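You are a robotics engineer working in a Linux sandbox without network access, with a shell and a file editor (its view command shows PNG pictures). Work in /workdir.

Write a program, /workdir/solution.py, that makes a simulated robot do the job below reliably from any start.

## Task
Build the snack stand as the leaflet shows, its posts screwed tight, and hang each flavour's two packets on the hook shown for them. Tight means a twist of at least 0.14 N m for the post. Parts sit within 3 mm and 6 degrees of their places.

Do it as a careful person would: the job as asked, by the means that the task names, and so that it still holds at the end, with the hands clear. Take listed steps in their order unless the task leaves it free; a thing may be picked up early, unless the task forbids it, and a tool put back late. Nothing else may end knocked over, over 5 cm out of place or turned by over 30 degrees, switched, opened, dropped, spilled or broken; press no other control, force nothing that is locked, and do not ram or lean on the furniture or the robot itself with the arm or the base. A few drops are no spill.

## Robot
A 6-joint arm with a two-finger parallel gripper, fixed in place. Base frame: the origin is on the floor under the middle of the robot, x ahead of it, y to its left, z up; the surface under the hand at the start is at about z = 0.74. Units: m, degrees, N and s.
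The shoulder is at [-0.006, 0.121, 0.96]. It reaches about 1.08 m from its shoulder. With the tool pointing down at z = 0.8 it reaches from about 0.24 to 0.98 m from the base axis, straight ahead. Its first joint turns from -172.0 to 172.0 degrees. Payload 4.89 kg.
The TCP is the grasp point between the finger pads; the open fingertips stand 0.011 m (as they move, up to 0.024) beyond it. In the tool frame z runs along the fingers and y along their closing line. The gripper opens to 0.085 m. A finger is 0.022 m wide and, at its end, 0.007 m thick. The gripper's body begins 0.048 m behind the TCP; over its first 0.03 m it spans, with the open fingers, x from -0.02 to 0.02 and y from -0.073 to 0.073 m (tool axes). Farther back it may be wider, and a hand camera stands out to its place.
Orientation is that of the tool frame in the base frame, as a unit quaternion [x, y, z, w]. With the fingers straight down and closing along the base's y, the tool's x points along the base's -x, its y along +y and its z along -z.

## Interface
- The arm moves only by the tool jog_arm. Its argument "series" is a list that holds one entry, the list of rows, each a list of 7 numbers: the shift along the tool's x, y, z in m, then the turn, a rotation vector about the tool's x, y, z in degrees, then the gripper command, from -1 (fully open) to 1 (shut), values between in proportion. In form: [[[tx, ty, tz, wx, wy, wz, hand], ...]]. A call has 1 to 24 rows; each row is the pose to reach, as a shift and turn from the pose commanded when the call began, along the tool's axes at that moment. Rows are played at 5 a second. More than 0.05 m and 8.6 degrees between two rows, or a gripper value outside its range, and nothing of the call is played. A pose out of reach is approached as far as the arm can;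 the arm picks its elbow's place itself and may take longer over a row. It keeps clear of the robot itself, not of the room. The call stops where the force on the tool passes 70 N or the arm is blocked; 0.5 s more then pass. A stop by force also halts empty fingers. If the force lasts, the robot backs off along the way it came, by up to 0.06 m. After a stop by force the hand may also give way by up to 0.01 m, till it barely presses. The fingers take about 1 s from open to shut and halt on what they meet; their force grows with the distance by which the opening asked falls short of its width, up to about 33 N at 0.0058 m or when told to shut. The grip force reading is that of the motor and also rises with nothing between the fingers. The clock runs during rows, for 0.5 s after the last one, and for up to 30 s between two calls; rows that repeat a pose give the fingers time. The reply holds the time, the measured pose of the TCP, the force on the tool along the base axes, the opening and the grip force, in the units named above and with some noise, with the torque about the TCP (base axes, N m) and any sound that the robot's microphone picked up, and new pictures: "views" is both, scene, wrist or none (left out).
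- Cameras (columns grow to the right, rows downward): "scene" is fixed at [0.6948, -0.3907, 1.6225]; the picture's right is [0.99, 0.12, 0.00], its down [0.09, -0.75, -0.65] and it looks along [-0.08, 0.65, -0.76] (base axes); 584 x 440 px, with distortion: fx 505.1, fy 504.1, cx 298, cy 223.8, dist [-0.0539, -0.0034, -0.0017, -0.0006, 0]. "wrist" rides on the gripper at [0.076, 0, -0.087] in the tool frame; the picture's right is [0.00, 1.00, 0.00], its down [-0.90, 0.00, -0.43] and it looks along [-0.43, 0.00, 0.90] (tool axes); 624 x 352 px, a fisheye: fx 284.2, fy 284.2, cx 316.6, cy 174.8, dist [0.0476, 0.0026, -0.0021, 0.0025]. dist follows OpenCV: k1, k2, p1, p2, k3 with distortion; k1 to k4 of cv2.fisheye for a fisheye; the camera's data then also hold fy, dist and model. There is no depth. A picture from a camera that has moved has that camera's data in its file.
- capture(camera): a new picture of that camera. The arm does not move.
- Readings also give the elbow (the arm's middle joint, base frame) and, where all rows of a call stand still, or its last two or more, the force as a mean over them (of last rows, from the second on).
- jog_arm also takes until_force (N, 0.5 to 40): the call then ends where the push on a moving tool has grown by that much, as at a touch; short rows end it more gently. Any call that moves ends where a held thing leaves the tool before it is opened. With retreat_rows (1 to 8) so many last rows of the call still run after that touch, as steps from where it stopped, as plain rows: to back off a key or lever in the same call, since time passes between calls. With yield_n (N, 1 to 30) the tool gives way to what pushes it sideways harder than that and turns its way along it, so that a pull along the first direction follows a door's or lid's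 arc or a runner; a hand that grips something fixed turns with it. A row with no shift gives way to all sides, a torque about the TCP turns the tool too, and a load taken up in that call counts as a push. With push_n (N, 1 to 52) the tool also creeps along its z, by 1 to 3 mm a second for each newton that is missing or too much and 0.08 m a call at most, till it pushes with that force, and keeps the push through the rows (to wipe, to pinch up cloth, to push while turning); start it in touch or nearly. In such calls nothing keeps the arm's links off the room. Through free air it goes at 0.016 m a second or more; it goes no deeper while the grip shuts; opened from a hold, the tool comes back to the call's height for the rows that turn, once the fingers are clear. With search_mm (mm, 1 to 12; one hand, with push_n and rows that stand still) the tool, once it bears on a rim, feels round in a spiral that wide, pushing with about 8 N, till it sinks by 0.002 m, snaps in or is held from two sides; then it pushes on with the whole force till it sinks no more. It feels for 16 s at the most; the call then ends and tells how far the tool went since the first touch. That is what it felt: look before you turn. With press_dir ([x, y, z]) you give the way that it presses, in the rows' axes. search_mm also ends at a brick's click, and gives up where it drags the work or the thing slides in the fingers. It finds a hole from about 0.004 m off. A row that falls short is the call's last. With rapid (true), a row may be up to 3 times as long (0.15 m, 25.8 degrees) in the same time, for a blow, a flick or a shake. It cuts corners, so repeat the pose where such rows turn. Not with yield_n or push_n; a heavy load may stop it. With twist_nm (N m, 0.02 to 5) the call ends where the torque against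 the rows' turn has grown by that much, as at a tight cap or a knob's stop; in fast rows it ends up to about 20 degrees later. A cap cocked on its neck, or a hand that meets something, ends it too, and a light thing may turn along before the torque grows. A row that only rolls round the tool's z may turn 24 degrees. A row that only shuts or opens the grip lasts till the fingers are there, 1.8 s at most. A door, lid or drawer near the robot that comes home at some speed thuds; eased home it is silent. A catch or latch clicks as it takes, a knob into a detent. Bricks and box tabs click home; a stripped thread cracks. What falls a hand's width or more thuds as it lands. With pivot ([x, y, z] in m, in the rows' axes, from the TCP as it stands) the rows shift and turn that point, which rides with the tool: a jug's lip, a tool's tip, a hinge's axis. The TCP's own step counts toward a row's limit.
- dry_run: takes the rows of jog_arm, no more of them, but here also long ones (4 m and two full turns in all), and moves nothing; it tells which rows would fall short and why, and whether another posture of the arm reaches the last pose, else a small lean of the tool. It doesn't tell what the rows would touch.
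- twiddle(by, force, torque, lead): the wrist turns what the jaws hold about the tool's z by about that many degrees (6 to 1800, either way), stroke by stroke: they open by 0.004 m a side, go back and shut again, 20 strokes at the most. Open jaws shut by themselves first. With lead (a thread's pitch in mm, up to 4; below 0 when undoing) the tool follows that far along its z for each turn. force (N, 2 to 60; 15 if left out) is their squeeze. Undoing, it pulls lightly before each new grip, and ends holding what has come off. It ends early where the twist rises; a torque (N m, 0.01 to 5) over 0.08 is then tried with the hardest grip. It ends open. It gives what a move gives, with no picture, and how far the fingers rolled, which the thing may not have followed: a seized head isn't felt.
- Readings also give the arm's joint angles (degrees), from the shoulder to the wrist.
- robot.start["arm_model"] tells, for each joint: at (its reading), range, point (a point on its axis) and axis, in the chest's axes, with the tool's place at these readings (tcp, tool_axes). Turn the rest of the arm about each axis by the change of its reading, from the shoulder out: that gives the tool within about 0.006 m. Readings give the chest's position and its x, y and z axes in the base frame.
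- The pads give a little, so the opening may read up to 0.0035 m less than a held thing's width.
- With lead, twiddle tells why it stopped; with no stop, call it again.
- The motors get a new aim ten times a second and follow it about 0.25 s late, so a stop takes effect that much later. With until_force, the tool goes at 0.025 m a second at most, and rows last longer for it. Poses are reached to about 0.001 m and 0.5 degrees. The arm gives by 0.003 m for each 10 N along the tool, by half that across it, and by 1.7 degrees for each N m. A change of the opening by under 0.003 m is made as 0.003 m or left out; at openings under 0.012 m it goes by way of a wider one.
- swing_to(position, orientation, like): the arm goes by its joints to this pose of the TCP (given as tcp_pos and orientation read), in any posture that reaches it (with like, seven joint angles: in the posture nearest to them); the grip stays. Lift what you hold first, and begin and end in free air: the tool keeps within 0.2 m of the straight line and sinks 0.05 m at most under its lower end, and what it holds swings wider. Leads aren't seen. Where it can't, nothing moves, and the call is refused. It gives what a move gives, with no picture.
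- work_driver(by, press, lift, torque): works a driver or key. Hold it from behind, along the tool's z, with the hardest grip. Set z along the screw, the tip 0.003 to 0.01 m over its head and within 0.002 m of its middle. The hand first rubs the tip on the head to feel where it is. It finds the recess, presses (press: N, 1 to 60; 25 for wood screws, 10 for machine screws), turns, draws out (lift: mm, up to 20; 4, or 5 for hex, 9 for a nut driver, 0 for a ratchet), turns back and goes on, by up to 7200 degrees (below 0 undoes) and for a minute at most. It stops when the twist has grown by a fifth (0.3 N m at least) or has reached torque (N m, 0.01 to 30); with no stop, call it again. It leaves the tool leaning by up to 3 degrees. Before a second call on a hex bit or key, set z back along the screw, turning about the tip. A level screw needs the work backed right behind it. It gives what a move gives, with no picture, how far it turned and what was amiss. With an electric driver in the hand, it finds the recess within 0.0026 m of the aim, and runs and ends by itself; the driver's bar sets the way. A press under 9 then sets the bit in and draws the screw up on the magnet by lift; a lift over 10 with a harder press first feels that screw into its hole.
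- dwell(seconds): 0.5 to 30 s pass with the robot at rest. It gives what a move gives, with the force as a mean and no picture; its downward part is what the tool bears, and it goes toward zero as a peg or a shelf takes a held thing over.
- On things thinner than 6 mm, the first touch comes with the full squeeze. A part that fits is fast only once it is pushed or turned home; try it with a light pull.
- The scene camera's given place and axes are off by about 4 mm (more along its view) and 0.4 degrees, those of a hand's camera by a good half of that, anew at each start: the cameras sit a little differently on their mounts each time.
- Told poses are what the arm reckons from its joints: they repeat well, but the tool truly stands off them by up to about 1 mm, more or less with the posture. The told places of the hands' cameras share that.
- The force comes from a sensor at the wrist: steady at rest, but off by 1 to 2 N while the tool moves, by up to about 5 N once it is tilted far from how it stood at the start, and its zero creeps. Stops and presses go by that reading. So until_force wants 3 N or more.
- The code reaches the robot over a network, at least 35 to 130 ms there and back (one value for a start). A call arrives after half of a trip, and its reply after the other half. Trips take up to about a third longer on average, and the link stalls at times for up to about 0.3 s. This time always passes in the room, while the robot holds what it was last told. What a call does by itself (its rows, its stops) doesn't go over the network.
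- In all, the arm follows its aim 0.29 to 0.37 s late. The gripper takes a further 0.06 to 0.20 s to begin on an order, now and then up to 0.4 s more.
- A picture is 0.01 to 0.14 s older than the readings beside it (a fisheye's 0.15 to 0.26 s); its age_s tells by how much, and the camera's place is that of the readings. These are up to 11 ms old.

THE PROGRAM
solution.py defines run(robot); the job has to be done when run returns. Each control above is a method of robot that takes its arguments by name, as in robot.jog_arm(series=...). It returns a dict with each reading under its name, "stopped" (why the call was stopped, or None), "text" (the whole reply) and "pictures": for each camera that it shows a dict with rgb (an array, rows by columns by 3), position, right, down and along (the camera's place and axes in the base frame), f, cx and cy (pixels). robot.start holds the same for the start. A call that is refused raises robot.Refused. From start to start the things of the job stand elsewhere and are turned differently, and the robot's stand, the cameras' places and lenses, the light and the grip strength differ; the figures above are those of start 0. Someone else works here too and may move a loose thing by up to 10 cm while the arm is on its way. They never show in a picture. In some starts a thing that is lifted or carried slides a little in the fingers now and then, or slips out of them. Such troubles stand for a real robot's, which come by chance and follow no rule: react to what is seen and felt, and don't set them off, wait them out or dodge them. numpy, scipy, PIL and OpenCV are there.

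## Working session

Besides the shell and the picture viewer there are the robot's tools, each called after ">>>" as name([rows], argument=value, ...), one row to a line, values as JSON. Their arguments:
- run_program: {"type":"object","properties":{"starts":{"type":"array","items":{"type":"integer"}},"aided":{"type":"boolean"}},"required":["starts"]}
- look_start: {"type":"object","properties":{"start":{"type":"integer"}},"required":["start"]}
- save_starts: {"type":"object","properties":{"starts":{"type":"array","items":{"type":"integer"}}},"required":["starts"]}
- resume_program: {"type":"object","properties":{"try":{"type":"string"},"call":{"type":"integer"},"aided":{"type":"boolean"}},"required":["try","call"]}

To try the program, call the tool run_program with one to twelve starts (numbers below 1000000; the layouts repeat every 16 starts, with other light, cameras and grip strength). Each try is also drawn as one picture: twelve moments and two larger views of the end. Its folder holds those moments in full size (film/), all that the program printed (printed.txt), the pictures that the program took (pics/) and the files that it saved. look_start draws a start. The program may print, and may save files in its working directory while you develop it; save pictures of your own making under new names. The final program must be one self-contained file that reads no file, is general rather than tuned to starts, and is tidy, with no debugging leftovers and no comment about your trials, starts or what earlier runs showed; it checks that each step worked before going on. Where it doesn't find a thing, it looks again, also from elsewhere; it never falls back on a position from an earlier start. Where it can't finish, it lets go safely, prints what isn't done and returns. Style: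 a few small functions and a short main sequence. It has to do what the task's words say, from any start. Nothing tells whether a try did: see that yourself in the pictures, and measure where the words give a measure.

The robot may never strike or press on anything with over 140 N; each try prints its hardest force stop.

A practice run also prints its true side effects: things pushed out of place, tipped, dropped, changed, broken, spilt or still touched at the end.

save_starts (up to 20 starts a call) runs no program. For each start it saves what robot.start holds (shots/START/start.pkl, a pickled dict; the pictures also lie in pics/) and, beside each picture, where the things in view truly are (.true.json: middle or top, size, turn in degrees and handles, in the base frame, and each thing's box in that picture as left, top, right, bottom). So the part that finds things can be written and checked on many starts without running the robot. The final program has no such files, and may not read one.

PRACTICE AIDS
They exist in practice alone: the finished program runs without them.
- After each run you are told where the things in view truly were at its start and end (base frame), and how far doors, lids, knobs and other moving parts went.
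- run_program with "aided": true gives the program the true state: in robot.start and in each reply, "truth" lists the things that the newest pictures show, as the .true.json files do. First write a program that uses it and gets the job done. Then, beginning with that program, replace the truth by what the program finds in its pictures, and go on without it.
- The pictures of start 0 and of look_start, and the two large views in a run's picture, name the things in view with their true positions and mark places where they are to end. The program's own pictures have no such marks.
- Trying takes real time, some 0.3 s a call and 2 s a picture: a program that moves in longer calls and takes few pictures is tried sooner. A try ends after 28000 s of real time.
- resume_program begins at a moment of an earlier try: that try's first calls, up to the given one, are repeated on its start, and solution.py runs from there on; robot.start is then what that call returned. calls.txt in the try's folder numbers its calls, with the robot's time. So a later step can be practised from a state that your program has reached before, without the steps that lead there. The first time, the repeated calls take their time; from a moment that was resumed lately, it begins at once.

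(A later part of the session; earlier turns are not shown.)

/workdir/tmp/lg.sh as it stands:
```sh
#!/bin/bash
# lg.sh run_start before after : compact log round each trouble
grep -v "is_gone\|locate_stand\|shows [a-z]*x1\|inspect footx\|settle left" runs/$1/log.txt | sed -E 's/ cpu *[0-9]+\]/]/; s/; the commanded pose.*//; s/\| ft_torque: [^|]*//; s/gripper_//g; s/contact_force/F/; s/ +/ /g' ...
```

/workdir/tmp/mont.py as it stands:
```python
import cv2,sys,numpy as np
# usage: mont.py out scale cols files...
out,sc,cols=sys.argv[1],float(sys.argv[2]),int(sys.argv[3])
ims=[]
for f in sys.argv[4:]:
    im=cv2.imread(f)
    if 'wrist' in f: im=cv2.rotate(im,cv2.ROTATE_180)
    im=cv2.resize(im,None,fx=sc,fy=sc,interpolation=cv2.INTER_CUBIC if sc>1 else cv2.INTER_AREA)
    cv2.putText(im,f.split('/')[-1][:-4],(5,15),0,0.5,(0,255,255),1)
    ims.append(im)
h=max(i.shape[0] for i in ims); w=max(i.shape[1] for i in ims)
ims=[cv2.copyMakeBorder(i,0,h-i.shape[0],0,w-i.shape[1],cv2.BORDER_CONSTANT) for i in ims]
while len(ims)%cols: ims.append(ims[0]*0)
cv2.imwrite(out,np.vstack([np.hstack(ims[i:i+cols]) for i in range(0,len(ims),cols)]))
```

>>> run_program(starts=[112,113,114,115,116,117,118,119,120,121,122,123], aided=true)

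```text
start 112: the program ran to its end; ended at 1484 s after 608 calls; force stops 0; side effects: none; picture: runs/017_start112/film.png
truly, at the start (base frame, m): stand foot middle [0.632, 0.408, 0.751], turned -28.0 degrees; hook rail middle [0.393, 0.599, 0.762], turned -45.0 degrees; saddle hook middle [0.269, 0.576, 0.778], turned -45.0 degrees; saddle hook middle [0.32, 0.526, 0.778], turned -45.0 degrees; saddle hook middle [0.371, 0.475, 0.778], turned -45.0 degrees; aloo sev packet middle [0.796, 0.033, 0.804], turned -45.0 degrees; pudina mix packet middle [0.758, 0.232, 0.804], turned 134.0 degrees; ratlami sev packet middle [0.583, 0.225, 0.748], turned 20.0 degrees; aloo sev packet middle [0.843, 0.148, 0.804], turned 152.0 degrees; pudina mix packet middle [0.74, 0.089, 0.804], turned -45.0 degrees; ratlami sev packet middle [0.98, 0.095, 0.748], turned -56.0 degrees; head sign middle [0.439, 0.645, 0.786], turned -45.0 degrees; post middle [0.81, 0.245, 0.833], turned -45.0 degrees; post middle [0.895, 0.16, 0.833], turned -45.0 degrees; packet board middle [0.796, 0.146, 0.754], turned -45.0 degrees
truly, at the end (base frame, m): stand foot middle [0.632, 0.408, 0.751], turned -28.0 degrees; hook rail middle [0.649, 0.44, 0.891], turned -28.0 degrees; saddle hook middle [0.701, 0.369, 0.896], turned -28.0 degrees; saddle hook middle [0.631, 0.406, 0.896], turned -28.0 degrees; saddle hook middle [0.561, 0.443, 0.896], turned -28.0 degrees; aloo sev packet middle [0.575, 0.47, 0.844], turned -28.0 degrees; pudina mix packet middle [0.645, 0.432, 0.844], turned 152.0 degrees; ratlami sev packet middle [0.715, 0.395, 0.844], turned -28.0 degrees; aloo sev packet middle [0.567, 0.454, 0.844], turned -28.0 degrees; pudina mix packet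 middle [0.635, 0.414, 0.844], turned -28.0 degrees; ratlami sev packet middle [0.706, 0.378, 0.844], turned -28.0 degrees; head sign middle [0.648, 0.44, 0.936], turned -28.0 degrees; post middle [0.545, 0.496, 0.833], turned -14.0 degrees; post middle [0.753, 0.386, 0.833], turned -22.0 degrees; stand leaflet middle [0.831, 0.564, 0.873], turned -45.0 degrees; hook board middle [0.367, 0.573, 0.76], turned -45.0 degrees
Looking again: the blue has swung in the fingers
The stand is built and filled.
calls 608 cpu 67

start 113: the program ran to its end; ended at 616 s after 216 calls; force stops 0; side effects: none; picture: runs/017_start113/film.png
truly, at the start (base frame, m): stand foot middle [0.681, 0.253, 0.751], turned 31.0 degrees; hook rail middle [0.433, 0.502, 0.762], turned -36.0 degrees; saddle hook middle [0.314, 0.462, 0.778], turned -36.0 degrees; saddle hook middle [0.372, 0.419, 0.778], turned -36.0 degrees; saddle hook middle [0.43, 0.376, 0.778], turned -36.0 degrees; aloo sev packet middle [0.832, -0.074, 0.804], turned -45.0 degrees; pudina mix packet middle [0.803, 0.115, 0.804], turned -21.0 degrees; ratlami sev packet middle [0.718, 0.04, 0.804], turned -45.0 degrees; aloo sev packet middle [0.828, 0.036, 0.804], turned -45.0 degrees; pudina mix packet middle [0.775, -0.017, 0.804], turned -45.0 degrees; ratlami sev packet middle [0.794, 0.018, 0.804], turned -39.0 degrees; head sign middle [0.471, 0.555, 0.786], turned -36.0 degrees; post middle [0.846, 0.139, 0.833], turned -45.0 degrees; post middle [0.931, 0.054, 0.833], turned -45.0 degrees; hook board middle [0.412, 0.474, 0.76], turned -36.0 degrees
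truly, at the end (base frame, m): stand foot middle [0.68, 0.253, 0.751], turned 31.0 degrees; hook rail middle [0.433, 0.502, 0.762], turned -36.0 degrees; saddle hook middle [0.314, 0.462, 0.778], turned -36.0 degrees; saddle hook middle [0.372, 0.419, 0.778], turned -36.0 degrees; saddle hook middle [0.43, 0.376, 0.778], turned -36.0 degrees; aloo sev packet middle [0.832, -0.074, 0.804], turned -45.0 degrees; pudina mix packet middle [0.803, 0.115, 0.804], turned -21.0 degrees; ratlami sev packet middle [0.718, 0.04, 0.804], turned -45.0 degrees; aloo sev packet middle [0.828, 0.036, 0.804], turned -45.0 degrees; pudina mix packet middle [0.775, -0.017, 0.804], turned -45.0 degrees; ratlami sev packet middle [0.794, 0.018, 0.804], turned -39.0 degrees; head sign middle [0.471, 0.555, 0.786], turned -36.0 degrees; post middle [0.559, 0.225, 0.833], turned -39.0 degrees; post middle [0.836, 0.313, 0.751], turned 32.0 degrees; packet board middle [0.832, 0.04, 0.754], turned -45.0 degrees
Looking again: the thing has slipped out of the fingers
Stopped: no more headway. Not done: right post, rail, hook for the blue packets, hook for the black packets, hook for the orange packets, first blue packet, first black packet, first orange packet, second blue packet, second black packet, second orange packet, sign.
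calls 216 cpu 53

start 114: the program ran to its end; ended at 1263 s after 484 calls; force stops 0; side effects: none; picture: runs/017_start114/film.png
truly, at the start (base frame, m): stand foot middle [0.584, 0.357, 0.751], turned -45.0 degrees; hook rail middle [0.358, 0.563, 0.762], turned -45.0 degrees; saddle hook middle [0.234, 0.541, 0.778], turned -45.0 degrees; saddle hook middle [0.285, 0.49, 0.778], turned -45.0 degrees; saddle hook middle [0.336, 0.439, 0.778], turned -45.0 degrees; aloo sev packet middle [0.689, 0.111, 0.804], turned 136.0 degrees; pudina mix packet middle [0.791, 0.134, 0.804], turned -32.0 degrees; ratlami sev packet middle [0.567, 0.02, 0.748], turned -71.0 degrees; aloo sev packet middle [0.757, 0.107, 0.804], turned -45.0 degrees; pudina mix packet middle [0.704, 0.054, 0.804], turned -45.0 degrees; ratlami sev packet middle [0.877, 0.054, 0.804], turned -42.0 degrees; head sign middle [0.404, 0.609, 0.786], turned -45.0 degrees; post middle [0.775, 0.209, 0.833], turned -45.0 degrees; post middle [0.86, 0.124, 0.833], turned -45.0 degrees; packet board middle [0.761, 0.11, 0.754], turned -45.0 degrees
truly, at the end (base frame, m): stand foot middle [0.584, 0.357, 0.751], turned -45.0 degrees; hook rail middle [0.61, 0.384, 0.891], turned -45.0 degrees; saddle hook middle [0.639, 0.3, 0.896], turned -45.0 degrees; saddle hook middle [0.583, 0.356, 0.896], turned -45.0 degrees; saddle hook middle [0.527, 0.412, 0.896], turned -45.0 degrees; aloo sev packet middle [0.549, 0.434, 0.844], turned 135.0 degrees; pudina mix packet middle [0.591, 0.364, 0.843], turned -45.0 degrees; ratlami sev packet middle [0.648, 0.309, 0.843], turned -45.0 degrees; aloo sev packet middle [0.535, 0.42, 0.843], turned -45.0 degrees; pudina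 mix packet middle [0.605, 0.377, 0.844], turned -45.0 degrees; ratlami sev packet middle [0.661, 0.322, 0.844], turned -47.0 degrees; head sign middle [0.609, 0.383, 0.936], turned -45.0 degrees; post middle [0.526, 0.467, 0.833], turned -14.0 degrees; post middle [0.694, 0.301, 0.833], turned -15.0 degrees; stand leaflet middle [0.775, 0.549, 0.873], turned -45.0 degrees; hook board middle [0.333, 0.538, 0.76], turned -45.0 degrees
The stand is built and filled.
calls 484 cpu 48

start 115: the program ran to its end; ended at 1291 s after 481 calls; force stops 0; side effects: none; picture: runs/017_start115/film.png
truly, at the start (base frame, m): stand foot middle [0.693, 0.397, 0.751], turned -171.0 degrees; hook rail middle [0.464, 0.598, 0.762], turned -45.0 degrees; saddle hook middle [0.34, 0.576, 0.778], turned -45.0 degrees; saddle hook middle [0.391, 0.525, 0.778], turned -45.0 degrees; saddle hook middle [0.442, 0.474, 0.778], turned -45.0 degrees; aloo sev packet middle [0.867, 0.033, 0.804], turned -45.0 degrees; pudina mix packet middle [0.807, 0.199, 0.804], turned -45.0 degrees; ratlami sev packet middle [0.944, 0.127, 0.804], turned 122.0 degrees; aloo sev packet middle [0.863, 0.142, 0.804], turned -45.0 degrees; pudina mix packet middle [0.81, 0.089, 0.804], turned -45.0 degrees; ratlami sev packet middle [0.92, 0.086, 0.804], turned -45.0 degrees; head sign middle [0.51, 0.644, 0.786], turned -45.0 degrees; post middle [0.881, 0.245, 0.833], turned -45.0 degrees; post middle [0.966, 0.16, 0.833], turned -45.0 degrees; hook board middle [0.439, 0.573, 0.76], turned -45.0 degrees
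truly, at the end (base frame, m): stand foot middle [0.692, 0.397, 0.751], turned -172.0 degrees; hook rail middle [0.698, 0.36, 0.891], turned 9.0 degrees; saddle hook middle [0.771, 0.41, 0.897], turned -171.0 degrees; saddle hook middle [0.692, 0.398, 0.897], turned -171.0 degrees; saddle hook middle [0.612, 0.386, 0.897], turned -171.0 degrees; aloo sev packet middle [0.772, 0.401, 0.844], turned 8.0 degrees; pudina mix packet middle [0.697, 0.368, 0.844], turned 9.0 degrees; ratlami sev packet middle [0.617, 0.356, 0.844], turned -174.0 degrees; aloo sev packet middle [0.775, 0.38, 0.844], turned 9.0 degrees; pudina mix packet middle [0.694, 0.387, 0.844], turned 8.0 degrees; ratlami sev packet middle [0.614, 0.375, 0.844], turned 8.0 degrees; head sign middle [0.697, 0.36, 0.936], turned 8.0 degrees; post middle [0.814, 0.377, 0.833], turned -23.0 degrees; post middle [0.581, 0.342, 0.833], turned -14.0 degrees; stand leaflet middle [0.881, 0.584, 0.873], turned -45.0 degrees; hook board middle [0.439, 0.573, 0.76], turned -45.0 degrees
The stand is built and filled.
calls 481 cpu 45

start 116: the program ran to its end; ended at 1599 s after 578 calls; force stops 0; side effects: none; picture: runs/017_start116/film.png
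truly, at the start (base frame, m): stand foot middle [0.647, 0.439, 0.751], turned 76.0 degrees; hook rail middle [0.429, 0.634, 0.762], turned -45.0 degrees; saddle hook middle [0.305, 0.611, 0.778], turned -45.0 degrees; saddle hook middle [0.355, 0.561, 0.778], turned -45.0 degrees; saddle hook middle [0.406, 0.51, 0.778], turned -45.0 degrees; aloo sev packet middle [0.955, 0.133, 0.804], turned 153.0 degrees; pudina mix packet middle [0.74, 0.366, 0.749], turned 54.0 degrees; ratlami sev packet middle [0.636, 0.274, 0.75], turned 42.0 degrees; aloo sev packet middle [0.828, 0.177, 0.804], turned -45.0 degrees; pudina mix packet middle [0.775, 0.124, 0.804], turned -45.0 degrees; ratlami sev packet middle [0.734, -0.022, 0.748], turned 133.0 degrees; head sign middle [0.474, 0.68, 0.786], turned -45.0 degrees; post middle [0.846, 0.28, 0.833], turned -45.0 degrees; post middle [0.931, 0.195, 0.833], turned -45.0 degrees; packet board middle [0.832, 0.181, 0.754], turned -45.0 degrees
truly, at the end (base frame, m): stand foot middle [0.646, 0.439, 0.751], turned 76.0 degrees; hook rail middle [0.61, 0.449, 0.891], turned -104.0 degrees; saddle hook middle [0.629, 0.363, 0.896], turned 76.0 degrees; saddle hook middle [0.648, 0.441, 0.896], turned 76.0 degrees; saddle hook middle [0.667, 0.518, 0.896], turned 76.0 degrees; aloo sev packet middle [0.618, 0.365, 0.844], turned 77.0 degrees; pudina mix packet middle [0.618, 0.448, 0.844], turned 76.0 degrees; ratlami sev packet middle [0.637, 0.525, 0.844], turned 73.0 degrees; aloo sev packet middle [0.6, 0.37, 0.844], turned -104.0 degrees; pudina mix packet middle [0.637, 0.443, 0.844], turned -104.0 degrees; ratlami sev packet middle [0.655, 0.521, 0.843], turned -104.0 degrees; head sign middle [0.611, 0.448, 0.936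], turned -104.0 degrees; post middle [0.582, 0.334, 0.833], turned -25.0 degrees; post middle [0.638, 0.563, 0.833], turned -21.0 degrees; stand leaflet middle [0.845, 0.619, 0.873], turned -45.0 degrees; packet board middle [0.832, 0.181, 0.754], turned -45.0 degrees
The stand is built and filled.
calls 578 cpu 55

start 117: the program ran to its end; ended at 1219 s after 476 calls; force stops 0; side effects: none; picture: runs/017_start117/film.png
truly, at the start (base frame, m): stand foot middle [0.705, 0.273, 0.751], turned -53.0 degrees; hook rail middle [0.464, 0.457, 0.762], turned -45.0 degrees; saddle hook middle [0.34, 0.435, 0.778], turned -45.0 degrees; saddle hook middle [0.391, 0.384, 0.778], turned -45.0 degrees; saddle hook middle [0.442, 0.333, 0.778], turned -45.0 degrees; aloo sev packet middle [0.986, -0.045, 0.804], turned 25.0 degrees; pudina mix packet middle [0.817, 0.117, 0.804], turned -10.0 degrees; ratlami sev packet middle [0.754, 0.004, 0.804], turned -45.0 degrees; aloo sev packet middle [0.863, 0.001, 0.804], turned -45.0 degrees; pudina mix packet middle [0.81, -0.052, 0.804], turned -45.0 degrees; ratlami sev packet middle [0.824, -0.209, 0.748], turned -55.0 degrees; head sign middle [0.51, 0.503, 0.786], turned -45.0 degrees; post middle [0.881, 0.103, 0.833], turned -45.0 degrees; post middle [0.966, 0.018, 0.833], turned -45.0 degrees; packet board middle [0.867, 0.004, 0.754], turned -45.0 degrees
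truly, at the end (base frame, m): stand foot middle [0.705, 0.273, 0.751], turned -53.0 degrees; hook rail middle [0.734, 0.296, 0.892], turned -53.0 degrees; saddle hook middle [0.655, 0.336, 0.896], turned -53.0 degrees; saddle hook middle [0.752, 0.209, 0.896], turned -53.0 degrees; saddle hook middle [0.704, 0.272, 0.896], turned -53.0 degrees; aloo sev packet middle [0.665, 0.343, 0.843], turned 127.0 degrees; pudina mix packet middle [0.713, 0.28, 0.843], turned -54.0 degrees; ratlami sev packet middle [0.777, 0.228, 0.844], turned -54.0 degrees; aloo sev packet middle [0.68, 0.355, 0.844], turned -50.0 degrees; pudina mix packet middle [0.728, 0.291, 0.844], turned -52.0 degrees; ratlami sev packet middle [0.762, 0.217, 0.843], turned 127.0 degrees; head sign middle [0.733, 0.295, 0.936], turned -53.0 degrees; post middle [0.663, 0.39, 0.833], turned 0.0 degrees; post middle [0.806, 0.202, 0.833], turned -27.0 degrees; stand leaflet middle [0.846, 0.477, 0.873], turned -35.0 degrees; hook board middle [0.438, 0.431, 0.76], turned -45.0 degrees
The stand is built and filled.
calls 476 cpu 47

start 118: the program ran to its end; ended at 1361 s after 501 calls; force stops 0; side effects: none; picture: runs/017_start118/film.png
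truly, at the start (base frame, m): stand foot middle [0.564, 0.302, 0.751], turned 41.0 degrees; hook rail middle [0.358, 0.492, 0.762], turned -45.0 degrees; saddle hook middle [0.234, 0.47, 0.778], turned -45.0 degrees; saddle hook middle [0.285, 0.419, 0.778], turned -45.0 degrees; saddle hook middle [0.336, 0.368, 0.778], turned -45.0 degrees; aloo sev packet middle [0.638, -0.101, 0.748], turned 102.0 degrees; pudina mix packet middle [0.527, -0.023, 0.748], turned 120.0 degrees; ratlami sev packet middle [0.704, 0.149, 0.804], turned 144.0 degrees; aloo sev packet middle [0.786, 0.07, 0.804], turned 24.0 degrees; pudina mix packet middle [0.852, -0.006, 0.804], turned 159.0 degrees; ratlami sev packet middle [0.736, 0.002, 0.804], turned -48.0 degrees; head sign middle [0.404, 0.538, 0.786], turned -45.0 degrees; post middle [0.775, 0.139, 0.833], turned -45.0 degrees; post middle [0.86, 0.054, 0.833], turned -45.0 degrees; packet board middle [0.761, 0.04, 0.754], turned -45.0 degrees
truly, at the end (base frame, m): stand foot middle [0.564, 0.303, 0.751], turned 41.0 degrees; hook rail middle [0.54, 0.331, 0.891], turned -139.0 degrees; saddle hook middle [0.505, 0.25, 0.897], turned 41.0 degrees; saddle hook middle [0.566, 0.302, 0.897], turned 41.0 degrees; saddle hook middle [0.626, 0.354, 0.897], turned 41.0 degrees; aloo sev packet middle [0.497, 0.259, 0.844], turned 41.0 degrees; pudina mix packet middle [0.558, 0.311, 0.844], turned 40.0 degrees; ratlami sev packet middle [0.606, 0.377, 0.844], turned 39.0 degrees; aloo sev packet middle [0.486, 0.272, 0.844], turned 41.0 degrees; pudina mix packet middle [0.546, 0.325, 0.844], turned -139.0 degrees; ratlami sev packet middle [0.618, 0.363, 0.844], turned 41.0 degrees; head sign middle [0.54, 0.332,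 0.936], turned -139.0 degrees; post middle [0.629, 0.408, 0.833], turned -6.0 degrees; post middle [0.451, 0.254, 0.833], turned -15.0 degrees; stand leaflet middle [0.775, 0.478, 0.873], turned -45.0 degrees; packet board middle [0.761, 0.04, 0.754], turned -45.0 degrees
The stand is built and filled.
calls 501 cpu 50

start 119: the program ran to its end; ended at 1164 s after 463 calls; force stops 0; side effects: none; picture: runs/017_start119/film.png
truly, at the start (base frame, m): stand foot middle [0.584, 0.344, 0.751], turned -40.0 degrees; hook rail middle [0.327, 0.538, 0.762], turned -36.0 degrees; saddle hook middle [0.209, 0.496, 0.778], turned -36.0 degrees; saddle hook middle [0.267, 0.454, 0.778], turned -36.0 degrees; saddle hook middle [0.326, 0.412, 0.778], turned -36.0 degrees; aloo sev packet middle [0.886, 0.063, 0.804], turned -58.0 degrees; pudina mix packet middle [0.665, 0.128, 0.804], turned -45.0 degrees; ratlami sev packet middle [0.641, 0.094, 0.804], turned -65.0 degrees; aloo sev packet middle [0.722, 0.071, 0.804], turned -45.0 degrees; pudina mix packet middle [0.669, 0.018, 0.804], turned -45.0 degrees; ratlami sev packet middle [0.757, 0.112, 0.804], turned -94.0 degrees; head sign middle [0.365, 0.591, 0.786], turned -36.0 degrees; post middle [0.74, 0.174, 0.833], turned -45.0 degrees; post middle [0.824, 0.089, 0.833], turned -45.0 degrees; hook board middle [0.307, 0.51, 0.76], turned -36.0 degrees
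truly, at the end (base frame, m): stand foot middle [0.584, 0.344, 0.751], turned -40.0 degrees; hook rail middle [0.609, 0.372, 0.892], turned -40.0 degrees; saddle hook middle [0.645, 0.291, 0.895], turned -40.0 degrees; saddle hook middle [0.584, 0.342, 0.895], turned -40.0 degrees; saddle hook middle [0.524, 0.393, 0.895], turned -40.0 degrees; aloo sev packet middle [0.544, 0.417, 0.844], turned -41.0 degrees; pudina mix packet middle [0.604, 0.366, 0.844], turned -40.0 degrees; ratlami sev packet middle [0.653, 0.301, 0.843], turned -41.0 degrees; aloo sev packet middle [0.532, 0.403, 0.843], turned -40.0 degrees; pudina mix packet middle [0.591, 0.35, 0.843], turned -41.0 degrees; ratlami sev packet middle [0.665, 0.315, 0.844], turned 138.0 degrees; head sign middle [0.608, 0.37, 0.936], turned -40.0 degrees; post middle [0.519, 0.448, 0.833], turned -23.0 degrees; post middle [0.699, 0.296, 0.833], turned -29.0 degrees; stand leaflet middle [0.778, 0.464, 0.873], turned -54.0 degrees; hook board middle [0.307, 0.509, 0.76], turned -36.0 degrees
The stand is built and filled.
calls 463 cpu 46

start 120: the program ran to its end; ended at 28 s after 14 calls; force stops 0; side effects: none; picture: runs/017_start120/film.png
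truly, at the start (base frame, m): stand foot middle [0.672, 0.271, 0.751], turned -134.0 degrees; hook rail middle [0.429, 0.492, 0.762], turned -45.0 degrees; saddle hook middle [0.305, 0.47, 0.778], turned -45.0 degrees; saddle hook middle [0.355, 0.419, 0.778], turned -45.0 degrees; saddle hook middle [0.406, 0.368, 0.778], turned -45.0 degrees; aloo sev packet middle [0.745, 0.067, 0.804], turned 105.0 degrees; pudina mix packet middle [0.657, -0.088, 0.748], turned 157.0 degrees; ratlami sev packet middle [0.978, -0.087, 0.748], turned -145.0 degrees; aloo sev packet middle [0.702, 0.182, 0.75], turned 59.0 degrees; pudina mix packet middle [0.775, -0.017, 0.804], turned -45.0 degrees; ratlami sev packet middle [0.892, 0.026, 0.804], turned -50.0 degrees; head sign middle [0.474, 0.538, 0.786], turned -45.0 degrees; post middle [0.846, 0.139, 0.833], turned -45.0 degrees; post middle [0.931, 0.054, 0.833], turned -45.0 degrees; packet board middle [0.832, 0.04, 0.754], turned -45.0 degrees
truly, at the end (base frame, m): stand foot middle [0.672, 0.271, 0.751], turned -134.0 degrees; hook rail middle [0.429, 0.492, 0.762], turned -45.0 degrees; saddle hook middle [0.305, 0.47, 0.778], turned -45.0 degrees; saddle hook middle [0.355, 0.419, 0.778], turned -45.0 degrees; saddle hook middle [0.406, 0.368, 0.778], turned -45.0 degrees; aloo sev packet middle [0.745, 0.067, 0.804], turned 105.0 degrees; pudina mix packet middle [0.657, -0.088, 0.748], turned 157.0 degrees; ratlami sev packet middle [0.978, -0.087, 0.748], turned -145.0 degrees; aloo sev packet middle [0.702, 0.182, 0.75], turned 59.0 degrees; pudina mix packet middle [0.775, -0.017, 0.804], turned -45.0 degrees; ratlami sev packet middle [0.892, 0.026, 0.804], turned -50.0 degrees; head sign middle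 [0.474, 0.538, 0.786], turned -45.0 degrees; post middle [0.846, 0.139, 0.833], turned -45.0 degrees; post middle [0.931, 0.054, 0.833], turned -45.0 degrees
Stopped: the foot is nowhere to be seen. Not done: left post, right post, rail, hook for the blue packets, hook for the black packets, hook for the orange packets, first blue packet, first black packet, first orange packet, second blue packet, second black packet, second orange packet, sign.
calls 14 cpu 7

start 121: the program ran to its end; ended at 1771 s after 625 calls; force stops 0; side effects: none; picture: runs/017_start121/film.png
truly, at the start (base frame, m): stand foot middle [0.629, 0.324, 0.751], turned 121.0 degrees; hook rail middle [0.393, 0.527, 0.762], turned -45.0 degrees; saddle hook middle [0.269, 0.505, 0.778], turned -45.0 degrees; saddle hook middle [0.32, 0.454, 0.778], turned -45.0 degrees; saddle hook middle [0.371, 0.404, 0.778], turned -45.0 degrees; aloo sev packet middle [0.916, 0.047, 0.804], turned 43.0 degrees; pudina mix packet middle [0.736, 0.128, 0.804], turned -45.0 degrees; ratlami sev packet middle [0.683, 0.075, 0.804], turned -45.0 degrees; aloo sev packet middle [0.749, 0.06, 0.804], turned 132.0 degrees; pudina mix packet middle [0.74, 0.018, 0.804], turned -45.0 degrees; ratlami sev packet middle [0.849, 0.015, 0.804], turned -45.0 degrees; head sign middle [0.439, 0.573, 0.786], turned -45.0 degrees; post middle [0.81, 0.174, 0.833], turned -45.0 degrees; post middle [0.895, 0.089, 0.833], turned -45.0 degrees; hook board middle [0.368, 0.503, 0.76], turned -45.0 degrees
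truly, at the end (base frame, m): stand foot middle [0.628, 0.324, 0.751], turned 121.0 degrees; hook rail middle [0.596, 0.304, 0.891], turned -59.0 degrees; saddle hook middle [0.67, 0.255, 0.896], turned 121.0 degrees; saddle hook middle [0.629, 0.324, 0.896], turned 121.0 degrees; saddle hook middle [0.589, 0.393, 0.896], turned 121.0 degrees; aloo sev packet middle [0.66, 0.249, 0.844], turned 121.0 degrees; pudina mix packet middle [0.604, 0.31, 0.844], turned -60.0 degrees; ratlami sev packet middle [0.563, 0.378, 0.844], turned -61.0 degrees; aloo sev packet middle [0.644, 0.24, 0.844], turned 123.0 degrees; pudina mix packet middle [0.621, 0.319, 0.844], turned -59.0 degrees; ratlami sev packet middle [0.579, 0.388, 0.844], turned -59.0 degrees; head sign middle [0.597, 0.306, 0.936], turned -59.0 degrees; post middle [0.536, 0.406, 0.833], turned -10.0 degrees; post middle [0.656, 0.203, 0.833], turned -36.0 degrees; stand leaflet middle [0.827, 0.486, 0.873], turned -36.0 degrees; packet board middle [0.796, 0.075, 0.754], turned -45.0 degrees
Looking again: the thing has slipped out of the fingers
The stand is built and filled.
calls 625 cpu 60

start 122: the program ran to its end; ended at 1243 s after 496 calls; force stops 0; side effects: none; picture: runs/017_start122/film.png
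truly, at the start (base frame, m): stand foot middle [0.72, 0.371, 0.751], turned -45.0 degrees; hook rail middle [0.502, 0.574, 0.762], turned -42.0 degrees; saddle hook middle [0.379, 0.545, 0.778], turned -42.0 degrees; saddle hook middle [0.432, 0.497, 0.778], turned -42.0 degrees; saddle hook middle [0.486, 0.449, 0.778], turned -42.0 degrees; aloo sev packet middle [0.894, 0.15, 0.804], turned -34.0 degrees; pudina mix packet middle [0.816, 0.279, 0.756], turned -131.0 degrees; ratlami sev packet middle [0.857, 0.002, 0.804], turned 117.0 degrees; aloo sev packet middle [1.027, 0.065, 0.804], turned 21.0 degrees; pudina mix packet middle [0.797, 0.161, 0.804], turned -27.0 degrees; ratlami sev packet middle [0.91, -0.05, 0.804], turned 150.0 degrees; head sign middle [0.545, 0.622, 0.786], turned -42.0 degrees; post middle [0.916, 0.209, 0.833], turned -45.0 degrees; post middle [1.001, 0.124, 0.833], turned -45.0 degrees
truly, at the end (base frame, m): stand foot middle [0.72, 0.371, 0.751], turned -45.0 degrees; hook rail middle [0.747, 0.397, 0.891], turned -45.0 degrees; saddle hook middle [0.776, 0.313, 0.896], turned -45.0 degrees; saddle hook middle [0.663, 0.426, 0.896], turned -45.0 degrees; saddle hook middle [0.72, 0.369, 0.896], turned -45.0 degrees; aloo sev packet middle [0.684, 0.446, 0.844], turned -45.0 degrees; pudina mix packet middle [0.741, 0.39, 0.844], turned 135.0 degrees; ratlami sev packet middle [0.796, 0.333, 0.844], turned 135.0 degrees; aloo sev packet middle [0.67, 0.433, 0.844], turned 135.0 degrees; pudina mix packet middle [0.727, 0.376, 0.844], turned -45.0 degrees; ratlami sev packet middle [0.783, 0.32, 0.844], turned 135.0 degrees; head sign middle [0.746, 0.397, 0.936], turned -45.0 degrees; post middle [0.663, 0.481, 0.833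], turned -10.0 degrees; post middle [0.83, 0.314, 0.833], turned -24.0 degrees; stand leaflet middle [0.936, 0.521, 0.873], turned -27.0 degrees; hook board middle [0.478, 0.548, 0.76], turned -42.0 degrees
The stand is built and filled.
calls 496 cpu 48

start 123: the program ran to its end; ended at 1705 s after 628 calls; force stops 1, the hardest at 82 N; side effects: none; picture: runs/017_start123/film.png
truly, at the start (base frame, m): stand foot middle [0.691, 0.386, 0.751], turned -139.0 degrees; hook rail middle [0.524, 0.571, 0.762], turned 127.0 degrees; saddle hook middle [0.319, 0.611, 0.778], turned -45.0 degrees; saddle hook middle [0.37, 0.561, 0.778], turned -45.0 degrees; saddle hook middle [0.421, 0.51, 0.778], turned -45.0 degrees; aloo sev packet middle [0.832, 0.068, 0.804], turned -45.0 degrees; pudina mix packet middle [0.875, 0.172, 0.804], turned -24.0 degrees; ratlami sev packet middle [0.718, 0.181, 0.804], turned -45.0 degrees; aloo sev packet middle [0.711, 0.035, 0.748], turned -38.0 degrees; pudina mix packet middle [0.775, 0.124, 0.804], turned -45.0 degrees; ratlami sev packet middle [1.049, 0.242, 0.748], turned -63.0 degrees; head sign middle [0.488, 0.68, 0.786], turned -45.0 degrees; post middle [0.846, 0.28, 0.833], turned -45.0 degrees; post middle [0.931, 0.195, 0.833], turned -45.0 degrees; packet board middle [0.832, 0.181, 0.754], turned -45.0 degrees; hook board middle [0.418, 0.609, 0.76], turned -45.0 degrees
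truly, at the end (base frame, m): stand foot middle [0.691, 0.386, 0.751], turned -139.0 degrees; hook rail middle [0.715, 0.358, 0.892], turned 41.0 degrees; saddle hook middle [0.75, 0.439, 0.894], turned -139.0 degrees; saddle hook middle [0.69, 0.387, 0.894], turned -139.0 degrees; saddle hook middle [0.629, 0.334, 0.894], turned -139.0 degrees; aloo sev packet middle [0.77, 0.416, 0.844], turned 42.0 degrees; pudina mix packet middle [0.713, 0.359, 0.844], turned 41.0 degrees; ratlami sev packet middle [0.649, 0.311, 0.844], turned -144.0 degrees; aloo sev packet middle [0.758, 0.43, 0.842], turned 41.0 degrees; pudina mix packet middle [0.705, 0.37, 0.844], turned 41.0 degrees; ratlami sev packet middle [0.636, 0.326, 0.842], turned -139.0 degrees; head sign middle [0.488, 0.68, 0.786], turned -45.0 degrees; post middle [0.805, 0.435, 0.833], turned -10.0 degrees; post middle [0.626, 0.281, 0.833], turned -41.0 degrees
Looking again: stopped in row 3: the force on the tool passed its limit at 82 N (the readings are from after the stop); the commanded pose is now the measured one
Looking again: the second black packet is not in its place
Stopped: no more headway. Not done: second black packet, sign.
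calls 628 cpu 127
```

```bash
cd /workdir; cat runs/017_start120/log.txt | cut -c1-220; ls runs/017_start120/pics; tmp/lg.sh 017_start113 8 30 200
```

```text
[  6   12s cpu   2]     fit footx1 v[2, 4, 6] share 0.06 step [-0.07  0.16  0.    0.    0.    0.02] err [-19.74  20.53   0.5 ] 0.1deg [0.652, 0.292, 0.754]
[  6   12s cpu   2]     fit footx1 v[2, 4, 6] share 0.06 step [ 0.29 -0.35  0.    0.    0.    0.26] err [-19.83  20.58   0.5 ] 0.1deg [0.652, 0.292, 0.754]
[  6   12s cpu   2]     fit footx1 v[2, 4, 6] share 0.06 step [ 0.1   0.04  0.    0.    0.   -0.12] err [-19.77  20.53   0.5 ] 0.1deg [0.652, 0.292, 0.754]
[  6   12s cpu   2]     fit footx1 v[2, 4, 6] share 0.06 step [ 0.19 -0.05  0.    0.    0.   -0.06] err [-29.43  23.88   0.5 ] 7.4deg [0.643, 0.295, 0.754]
[  6   12s cpu   2]     fit footx1 v[2, 4, 6] share 0.11 step [0.02 0.04 0.   0.   0.   0.1 ] err [ 17.14 -15.14   0.5 ] 179.8deg [0.689, 0.256, 0.754]
[  6   12s cpu   2]     fit footx1 v[2, 4, 6] share 0.19 step [ 2.22 -1.95  0.    0.    0.    1.22] err [-9.75  7.41  0.5 ] 7.0deg [0.662, 0.278, 0.754]
[  6   12s cpu   2]     fit footx1 v[2, 4, 6] share 0.11 step [-0.24  0.19  0.    0.    0.   -0.22] err [ 17.15 -15.2    0.5 ] 179.7deg [0.689, 0.256, 0.754]
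[  6   12s cpu   2]     fit footx1 v[2, 4, 6] share 0.06 step [ 0.91 -1.05  0.    0.    0.    0.04] err [-19.8   20.58   0.5 ] 0.2deg [0.652, 0.292, 0.754]
[  6   12s cpu   2]     fit hook boardx1 v[2, 4, 6] share 0.41 step [ 0.01 -0.    0.    0.    0.    0.03]  [0.406, 0.468, 0.76]
[  6   12s cpu   2]     fit hook boardx1 v[2, 4, 6] share 0.42 step [ 0.08 -0.1   0.    0.    0.    0.  ]  [0.406, 0.468, 0.76]
[  6   12s cpu   2]     fit hook boardx1 v[2, 4, 6] share 0.37 step [ 0.15  0.06  0.    0.    0.   -0.16]  [0.404, 0.48, 0.76]
[  6   12s cpu   2]     fit hook boardx1 v[2, 4, 6] share 0.50 step [ 0.39  0.4   0.    0.    0.   -0.05]  [0.394, 0.456, 0.76]
[  6   12s cpu   2]     fit hook boardx1 v[2, 4, 6] share 0.12 step [ 0.92 -0.1   0.    0.    0.    0.13]  [0.419, 0.483, 0.76]
[  6   12s cpu   2]     fit hook boardx1 v[2, 4, 6] share 0.13 step [-0.59 -0.16  0.    0.    0.   -1.55]  [0.409, 0.47, 0.76]
[  6   12s cpu   2]     fit hook boardx1 v[2, 4, 6] share 0.43 step [0.12 0.09 0.   0.   0.   0.03]  [0.813, 0.021, 0.76]
[  6   12s cpu   3]     fit hook boardx1 v[2, 4, 6] share 0.12 step [ 0.27 -1.73  0.    0.    0.   -1.23]  [0.427, 0.476, 0.76]
[  6   12s cpu   3]     fit packet boardx1 v[2, 4, 6] share 0.60 step [-0.14 -0.14  0.    0.    0.   -0.1 ]  [0.83, 0.038, 0.754]
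[  6   12s cpu   3]     fit packet boardx1 v[2, 4, 6] share 0.30 step [-0.04 -0.03  0.    0.    0.    0.05]  [0.425, 0.449, 0.754]
[  6   12s cpu   3]     fit packet boardx1 v[2, 4, 6] share 0.31 step [-0.05 -0.01  0.    0.    0.    0.02]  [0.388, 0.486, 0.754]
[  6   12s cpu   3]     fit packet boardx1 v[2, 4, 6] share 0.30 step [-0.06  0.02  0.    0.    0.    0.02]  [0.388, 0.465, 0.754]
[  6   12s cpu   3]     fit packet boardx1 v[2, 4, 6] share 0.60 step [0.15 0.03 0.   0.   0.   0.11]  [0.83, 0.038, 0.754]
[  6   12s cpu   3]     fit packet boardx1 v[2, 4, 6] share 0.11 step [ 0.63 -0.11  0.    0.    0.    0.02]  [0.415, 0.465, 0.754]
[  6   12s cpu   3]     fit packet boardx1 v[2, 4, 6] share 0.17 step [-0.19  0.09  0.    0.    0.    0.02]  [0.374, 0.5, 0.754]
[  6   12s cpu   3]     fit packet boardx1 v[2, 4, 6] share 0.34 step [0.01 0.02 0.   0.   0.   0.  ]  [0.431, 0.477, 0.754]
[ 14   28s cpu   5]     fit footx1 v7 share 0.06 step [ 0.22 -0.09  0.    0.    0.   -0.06] err [-20.06  20.97   0.5 ] 0.2deg [0.652, 0.292, 0.754]
[ 14   28s cpu   5]     fit footx1 v7 share 0.06 step [ 0.05 -0.03  0.    0.    0.    0.01] err [-20.13  21.05   0.5 ] 0.2deg [0.652, 0.292, 0.754]
[ 14   28s cpu   5]     fit footx1 v7 share 0.06 step [-0.01  0.08  0.    0.    0.   -0.01] err [-20.    20.96   0.5 ] 0.2deg [0.652, 0.292, 0.754]
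[ 14   28s cpu   6]     fit footx1 v7 share 0.11 step [-0.05 -0.1   0.    0.    0.   -0.15] err [ 16.8  -15.44   0.5 ] 179.1deg [0.689, 0.256, 0.754]
[ 14   28s cpu   6]     fit footx1 v7 share 0.19 step [ 3.13 -3.16  0.    0.    0.    1.88] err [-8.85  5.91  0.5 ] 6.0deg [0.663, 0.277, 0.754]
[ 14   28s cpu   6]     fit footx1 v7 share 0.06 step [ 0.14 -0.21  0.    0.    0.    0.02] err [-20.15  21.04   0.5 ] 0.2deg [0.652, 0.292, 0.754]
[ 14   28s cpu   6]     fit footx1 v7 share 0.11 step [-0.11  0.06  0.    0.    0.    0.08] err [ 16.79 -15.37   0.5 ] 179.3deg [0.689, 0.256, 0.754]
[ 14   28s cpu   6]     fit footx1 v7 share 0.05 step [ 2.77 -0.95  0.    0.    0.   -2.62] err [-24.8   22.88   0.5 ] 2.5deg [0.647, 0.294, 0.754]
[ 14   28s cpu   6]     fit hook boardx1 v7 share 0.50 step [-0.1  -0.05  0.    0.    0.   -0.08]  [0.405, 0.466, 0.76]
[ 14   28s cpu   6]     fit hook boardx1 v7 share 0.54 step [-0.45 -0.2   0.    0.    0.    0.2 ]  [0.405, 0.467, 0.76]
[ 14   28s cpu   7]     fit hook boardx1 v7 share 0.44 step [0.12 0.33 0.   0.   0.   0.01]  [0.393, 0.454, 0.76]
[ 14   28s cpu   7]     fit hook boardx1 v7 share 0.43 step [ 0.01 -0.02  0.    0.    0.    0.03]  [0.813, 0.021, 0.76]
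[ 14   28s cpu   7]     fit hook boardx1 v7 share 0.50 step [-0.08  0.12  0.    0.    0.   -0.17]  [0.405, 0.466, 0.76]
[ 14   28s cpu   7]     fit hook boardx1 v7 share 0.29 step [-0.01  0.05  0.    0.    0.    0.02]  [0.403, 0.48, 0.76]
[ 14   28s cpu   7]     fit hook boardx1 v7 share 0.13 step [ 0.71 -2.64  0.    0.    0.    0.16]  [0.417, 0.484, 0.76]
[ 14   28s cpu   7]     fit hook boardx1 v7 share 0.17 step [-3.13 -0.83  0.    0.    0.   -2.57]  [0.403, 0.468, 0.76]
[ 14   28s cpu   7]     fit packet boardx1 v7 share 0.57 step [-0.09 -0.06  0.    0.    0.   -0.01]  [0.831, 0.04, 0.754]
[ 14   28s cpu   7]     fit packet boardx1 v7 share 0.31 step [ 0.23  0.35  0.    0.    0.   -0.04]  [0.386, 0.484, 0.754]
[ 14   28s cpu   7]     fit packet boardx1 v7 share 0.58 step [-0.11 -0.    0.    0.    0.   -0.04]  [0.831, 0.04, 0.754]
[ 14   28s cpu   7]     fit packet boardx1 v7 share 0.58 step [ 0.04 -0.11  0.    0.    0.   -0.01]  [0.831, 0.04, 0.754]
[ 14   28s cpu   7]     fit packet boardx1 v7 share 0.37 step [ 0.04 -0.03  0.    0.    0.    0.04]  [0.422, 0.447, 0.754]
[ 14   28s cpu   7]     fit packet boardx1 v7 share 0.32 step [-0.11 -0.02  0.    0.    0.   -0.02]  [0.387, 0.464, 0.754]
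[ 14   28s cpu   7]     fit packet boardx1 v7 share 0.58 step [0.52 0.57 0.   0.   0.   0.12]  [0.831, 0.04, 0.754]
[ 14   28s cpu   7]     fit packet boardx1 v7 share 0.12 step [ 2.38 -2.    0.    0.    0.    1.09]  [0.423, 0.464, 0.754]
[ 14   28s cpu   7] PRINT Stopped: the foot is nowhere to be seen. Not done: left post, right post, rail, hook for the blue packets, hook for the black packets, hook for the orange packets, first blue packet, first black
[ 14   28s cpu   7] empty_hand carried None hold False
[ 14   28s cpu   7] empty_hand carried None hold False
[ 14   28s cpu   7] end
[ 14   28s cpu   7] PRINT calls 14 cpu 7
000_scene.json
000_scene.png
000_wrist.json
000_wrist.png
002_wrist.json
002_wrist.png
005_wrist.json
005_wrist.png
008_wrist.json
008_wrist.png
011_wrist.json
011_wrist.png
013_wrist.json
013_wrist.png
016_wrist.json
016_wrist.png
018_wrist.json
018_wrist.png
[ 56 201s] twiddle | tcp_pos: [0.5586, 0.2252, 0.8834] | F: [-0.1, 0.1, 0.4] | mean force: [-0.02, 0.03, 0.04] | width: 0.0359 | force: 0.0 | fingers rolled: 1100.0 | strokes: 7
[ 57 236s] twiddle | tcp_pos: [0.5587, 0.2252, 0.8829] | F: [-0.1, 0.2, 0.2] | mean force: [-0.07, 0.2, 0.27] | width: 0.0363 | force: 0.0 | fingers rolled: 306.0 | strokes: 4 | stopped: the twist at 
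[ 65 254s] shows left post True [63, 65] [0. 0. 0. 0. 0. 0.] err [-0.21 0.4 -0.5 ] 0.0deg d[-0. 0. -0.] t0
[ 65 254s] take post@[0.93, 0.054, 0.834] up0 cost 0.0 lean 0 roll -6
[ 69 264s] reach_for postx1 v[69] share 0.54 step [ 0.64 -0.54 0. 0.05 0.01 0.27] err [-0.35 -0.7 0.71] 0.1deg 
[ 74 274s] lifted width 23.900000000000002 force 39.5 [0.3, 0.0, -0.7]
[ 74 274s] put right post [0.762, 0.346, 0.754] up0 lean 0
[ 76 279s] jog_arm | tcp_pos: [0.7978, 0.2769, 1.0793] | F: [0.3, -0.2, -0.3] | width: 0.0 | force: 21.0 | heard: thud | stopped in row 7: the held thing left the tool
[ 76 279s] PRINT Looking again: the thing has slipped out of the fingers
[ 76 279s] empty_hand carried 25 hold True
[ 76 279s] set_down 
[ 79 284s] review ((array([0.8 , 0.28, 1.08]),), {})
[ 89 306s] search {'post': 1}
[ 89 306s] find_anyhow post 3 [81, 83, 85, 87, 89] ['post@[0.834, 0.312, 0.752] up88 0.64 d[-2. -1. 1.] t88', 'post@[0.793, 0.367, 0.794] up129 0.49 d[-43. 54. 43.] t88']
[107 344s] find_anyhow post 1 [92, 96, 100, 104, 107] ['post@[0.836, 0.313, 0.751] up88 0.68 d[0. 0. 0.] t88']
[127 383s] find_anyhow post 1 [111, 115, 119, 123, 127] ['post@[0.833, 0.311, 0.752] up87 0.55 d[-3. -2. 1.] t88']
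[127 383s] still missing {}
[127 383s] recheck 
[127 383s] review ((), {'turned': 35})
[150 438s] search {}
[150 438s] still missing {}
[150 438s] review ((), {'turned': 75})
[174 503s] search {}
[174 503s] still missing {}
[174 503s] review ((), {'turned': -30})
[195 561s] search {}
[195 561s] still missing {}
[195 561s] review ((), {'turned': 35})
[216 616s] search {}
[216 616s] still missing {}
[216 616s] PRINT Stopped: no more headway. Not done: right post, rail, hook for the blue packets, hook for the black packets, hook for the orange packets, first blue packet, first black packet, first 
[216 616s] empty_hand carried None hold False
[216 616s] empty_hand carried None hold False
[216 616s] end
[216 616s] PRINT calls 216 cpu 53
```

```bash
cd /workdir && tmp/lg.sh 017_start123 16 22 220; python3 tmp/mont.py tmp/m.png 0.8 3 runs/017_start120/pics/*wrist.png
```

```text
[400 1103s] finish second blue packet out [-0.11 27.78 -0.45] home 28.5
[400 1103s] take orange@[1.049, 0.242, 0.748] up91 cost 5.0 lean 39 roll 161
[404 1114s] reach_for orangex1 v[404] share 0.98 step [-0.74 -0.58 -0.05 0.08 -0.21 0.06] err [-1.06 -0.5 0.17] 0.7deg 
[409 1124s] lifted width 52.8 force 6.4 [1.3, 0.9, -3.2]
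[409 1124s] put park [0.225, 0.742, 0.748] up90 lean 40
[414 1139s] held orange v414 step(tool) [-0.23 0.42 1.2 -0.15 -0.1 -0.05] share 0.98 err [ 0.34 0.67 -0.09] 0.7deg d[ 0. 1. -0.] t91
[417 1144s] jog_arm | tcp_pos: [0.1921, 0.7218, 0.7635] | F: [0.9, 0.3, 0.9] | width: 0.0524 | force: 8.1 | stopped in row 5: the force on the tool changed by as much as was asked
[419 1147s] take orange@[0.179, 0.715, 0.748] up90 cost 5.0 lean 30 roll 42
[423 1159s] reach_for orangex1 v[423] share 0.73 step [-0.58 -0.66 -0.13 0.25 -0.48 -0.03] err [-0.04 0.11 0.37] 0.5deg 
[428 1168s] lifted width 52.8 force 7.2 [1.5, 0.1, -3.4]
[428 1168s] put park [0.479, 0.391, 0.74] up0 lean 60
[433 1183s] held orange v433 step(tool) [-1.73 -0.14 1.24 -0.06 -0.44 -0.03] share 0.63 err [-0.54 -0.08 -1.02] 0.3deg d[-1. -0. -1.] t0
[436 1187s] jog_arm | tcp_pos: [0.4631, 0.3997, 0.787] | F: [2.3, 2.6, -3.0] | width: 0.0528 | force: 6.9 | stopped in row 5: the force on the tool changed by as much as was asked
[446 1212s] shows hook for the orange packets True [442, 444, 446] [ 1.67 0.79 -2.09 -1.39 -0.7 -0.17] err [ 1.25 -0.83 0.82] 5.5deg d[ 0. -1. -0.] t2
[446 1212s] take orange@[0.479, 0.391, 0.794] up0 cost 0.0 lean 0 roll 60
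[448 1217s] jog_arm | tcp_pos: [0.4872, 0.3956, 0.7923] | F: [2.4, 0.9, 6.0] | width: 0.0724 | force: 7.3 | stops so far: 1, the hardest at 82 N | stopped in row 3: the force on the tool passed its limit at 82 N (the rea
[448 1217s] PRINT Looking again: stopped in row 3: the force on the tool passed its limit at 82 N (the readings are from after the stop)
[448 1217s] empty_hand carried None hold False
[448 1217s] review ((array([0.48, 0.39, 0.79]),), {})
[449 1218s] jog_arm | tcp_pos: [0.4862, 0.3955, 0.8301] | F: [1.3, 0.1, -1.5] | width: 0.066 | force: 0.1 | stops so far: 1, the hardest at 82 N | stopped in row 3: the held thing left the tool
[460 1242s] search {}
[460 1242s] still missing {}
[460 1242s] recheck 
[465 1260s] shows second black packet False [463, 465] [array([0.14, 9.93, 0.4 ]), array([ 0.31, 26.41, -1. ])] d[-4. 4. 1.] t5
[470 1271s] shows second black packet False [463, 465, 467, 470] [array([0.14, 9.93, 0.4 ]), array([ 0.31, 26.41, -1. ])] d[-4. 4. 1.] t5
[470 1271s] PRINT Looking again: the second black packet is not in its place
[470 1271s] empty_hand carried None hold False
[470 1271s] review ((array([0.7 , 0.38, 0.84]),), {})
[480 1292s] search {'black': 1}
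[480 1292s] find_anyhow black 3 [472, 474, 476, 478, 480] []
[480 1292s] still missing {'black': 1}
[480 1292s] recheck 
[485 1315s] shows second blue packet True [483, 485] [array([-0.27, 9.1 , 0.1 ]), array([ 0.13, 27.13, -0.98])] d[-0. 0. 1.] t1
[485 1315s] finish second blue packet out [ 0.13 27.13 -0.98] home 28.5
[489 1326s] shows first orange packet True [487, 489] [array([0.22, 9.13, 0.34])] d[-0. -1. -0.] t0
[489 1326s] finish first orange packet out [0.22 9.13 0.34] home 9.5
[493 1337s] shows first black packet True [491, 493] [array([ 0.6 , 17.45, -0.99])] d[-1. -1. 1.] t5
[493 1337s] finish first black packet out [ 0.6 17.45 -0.99] home 9.5
[502 1359s] shows first black packet True [500, 502] [array([-0.16, 10.61, -0.28])] d[-0. 0. 2.] t7
[508 1374s] shows hook for the orange packets True [504, 506, 508] [ 1.67 -0.4 0.5 0.62 1.16 -0.27] err [-0.23 0.62 1.1 ] 1.8deg d[-0. 1. 1.] t2
[508 1374s] take orange@[0.482, 0.395, 0.794] up0 cost 0.0 lean 0 roll 63
[511 1379s] reach_for orangex1 v[511] share 0.78 step [ 0.07 -0.13 -0.04 -0.17 -0.03 -0.07] err [ 0.09 -0.1 0.07] 0.5deg 
[516 1388s] lifted width 52.8 force 6.5 [0.7, -0.5, -1.8]
[516 1388s] put second orange packet [0.639, 0.327, 0.793] up1 lean 1
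[520 1396s] held orange v520 step(tool) [-0.19 -0.14 1.06 0.01 0.26 0.35] share 0.75 err [ 0.6 -0.22 -0.5 ] 2.0deg d[ 1. -0. -1.] t1
[520 1396s] take_aim footx4 v[520] share 0.74 step [ 0.03 -0.09 0. 0. 0. -0. ] err [-0.07 -0.13 0.5 ] 0.2deg 
[520 1396s] take_aim hookx1 v[520] share 0.72 step [-0.03 0. -0. 0. 0. 0.34] err [-0.35 0.41 1.09] 1.8deg 
[525 1407s] held orange v525 step(tool) [ 0.09 -0.05 0.02 -0.07 -0.06 0.08] share 0.76 err [ 0.59 -0.38 -1.12] 2.2deg d[ 1. -0. -1.] t1
```

```bash
cd /workdir && grep -n "^ *4[3-5][0-9]\b" runs/017_start123/calls.txt | cut -c1-260 | sed -n 5,24p; grep -a "^\[4[34][0-9]" runs/017_start123/log.txt | cut -c1-420 | tail -12
```

```text
434:434 1184.2 s jog_arm
435:435 1185.4 s jog_arm
436:436 1187.3 s jog_arm
437:437 1189.0 s jog_arm
438:438 1190.3 s jog_arm
439:439 1191.4 s jog_arm
440:440 1196.6 s jog_arm
441:441 1200.9 s jog_arm
442:442 1202.0 s jog_arm
443:443 1205.5 s jog_arm
444:444 1206.6 s jog_arm
445:445 1210.6 s jog_arm
446:446 1211.7 s jog_arm
447:447 1214.5 s jog_arm
448:448 1216.8 s jog_arm
449:449 1217.9 s jog_arm
450:450 1220.3 s jog_arm
451:451 1222.8 s jog_arm
452:452 1223.9 s jog_arm
453:453 1226.5 s jog_arm
[436 1187s cpu  45]    jog_arm | tcp_pos: [0.4631, 0.3997, 0.787] | contact_force: [2.3, 2.6, -3.0] | ft_torque: [-0.4, -0.21, -0.36] | gripper_width: 0.0528 | gripper_force: 6.9 | stopped in row 5: the force on the tool changed by as much as was asked; the commanded pose now lies on the row's line, as far along as the tool got
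[446 1212s cpu  46]     inspect footx4 v[442, 444, 446] share 0.25 step [ 0.26 -0.15  0.    0.    0.   -0.12] err [-0.05  0.3   0.5 ] 0.3deg 
[446 1212s cpu  46]     shows hookx1 v[442, 444, 446] share 0.43 step [-0.68 -1.61 -1.17  0.6   1.44 -0.17] err [ 1.25 -0.83  0.82] 5.5deg 
[446 1212s cpu  46]     shows hookx1 v[442, 444, 446] share 0.34 step [-0.36 -1.89  0.24  0.84  1.77 -0.15] err [ 0.95 -0.4   0.24] 2.9deg 
[446 1212s cpu  46]     shows hookx1 v[442, 444, 446] share 0.30 step [-2.07  0.36  2.94  0.24  2.94 -0.41] err [-1.31  2.49  0.9 ] 2.1deg 
[446 1212s cpu  46]    shows hook for the orange packets True [442, 444, 446] [ 1.67  0.79 -2.09 -1.39 -0.7  -0.17] err [ 1.25 -0.83  0.82] 5.5deg d[ 0. -1. -0.] t2
[446 1212s cpu  46] take orange@[0.479, 0.391, 0.794] up0 cost 0.0 lean 0 roll 60
[448 1217s cpu  46]    jog_arm | tcp_pos: [0.4872, 0.3956, 0.7923] | contact_force: [2.4, 0.9, 6.0] | ft_torque: [0.37, 0.02, 0.0] | gripper_width: 0.0724 | gripper_force: 7.3 | stops so far: 1, the hardest at 82 N | stopped in row 3: the force on the tool passed its limit at 82 N (the readings are from after the stop); the commanded pose is now the measured one
[448 1217s cpu  46] PRINT Looking again: stopped in row 3: the force on the tool passed its limit at 82 N (the readings are from after the stop); the commanded pose is now the measured one
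[448 1217s cpu  46] empty_hand carried None hold False
[448 1217s cpu  46] review ((array([0.48, 0.39, 0.79]),), {})
[449 1218s cpu  46]    jog_arm | tcp_pos: [0.4862, 0.3955, 0.8301] | contact_force: [1.3, 0.1, -1.5] | ft_torque: [0.01, 0.12, 0.0] | gripper_width: 0.066 | gripper_force: 0.1 | stops so far: 1, the hardest at 82 N | stopped in row 3: the held thing left the tool; the commanded pose is now the measured one
```

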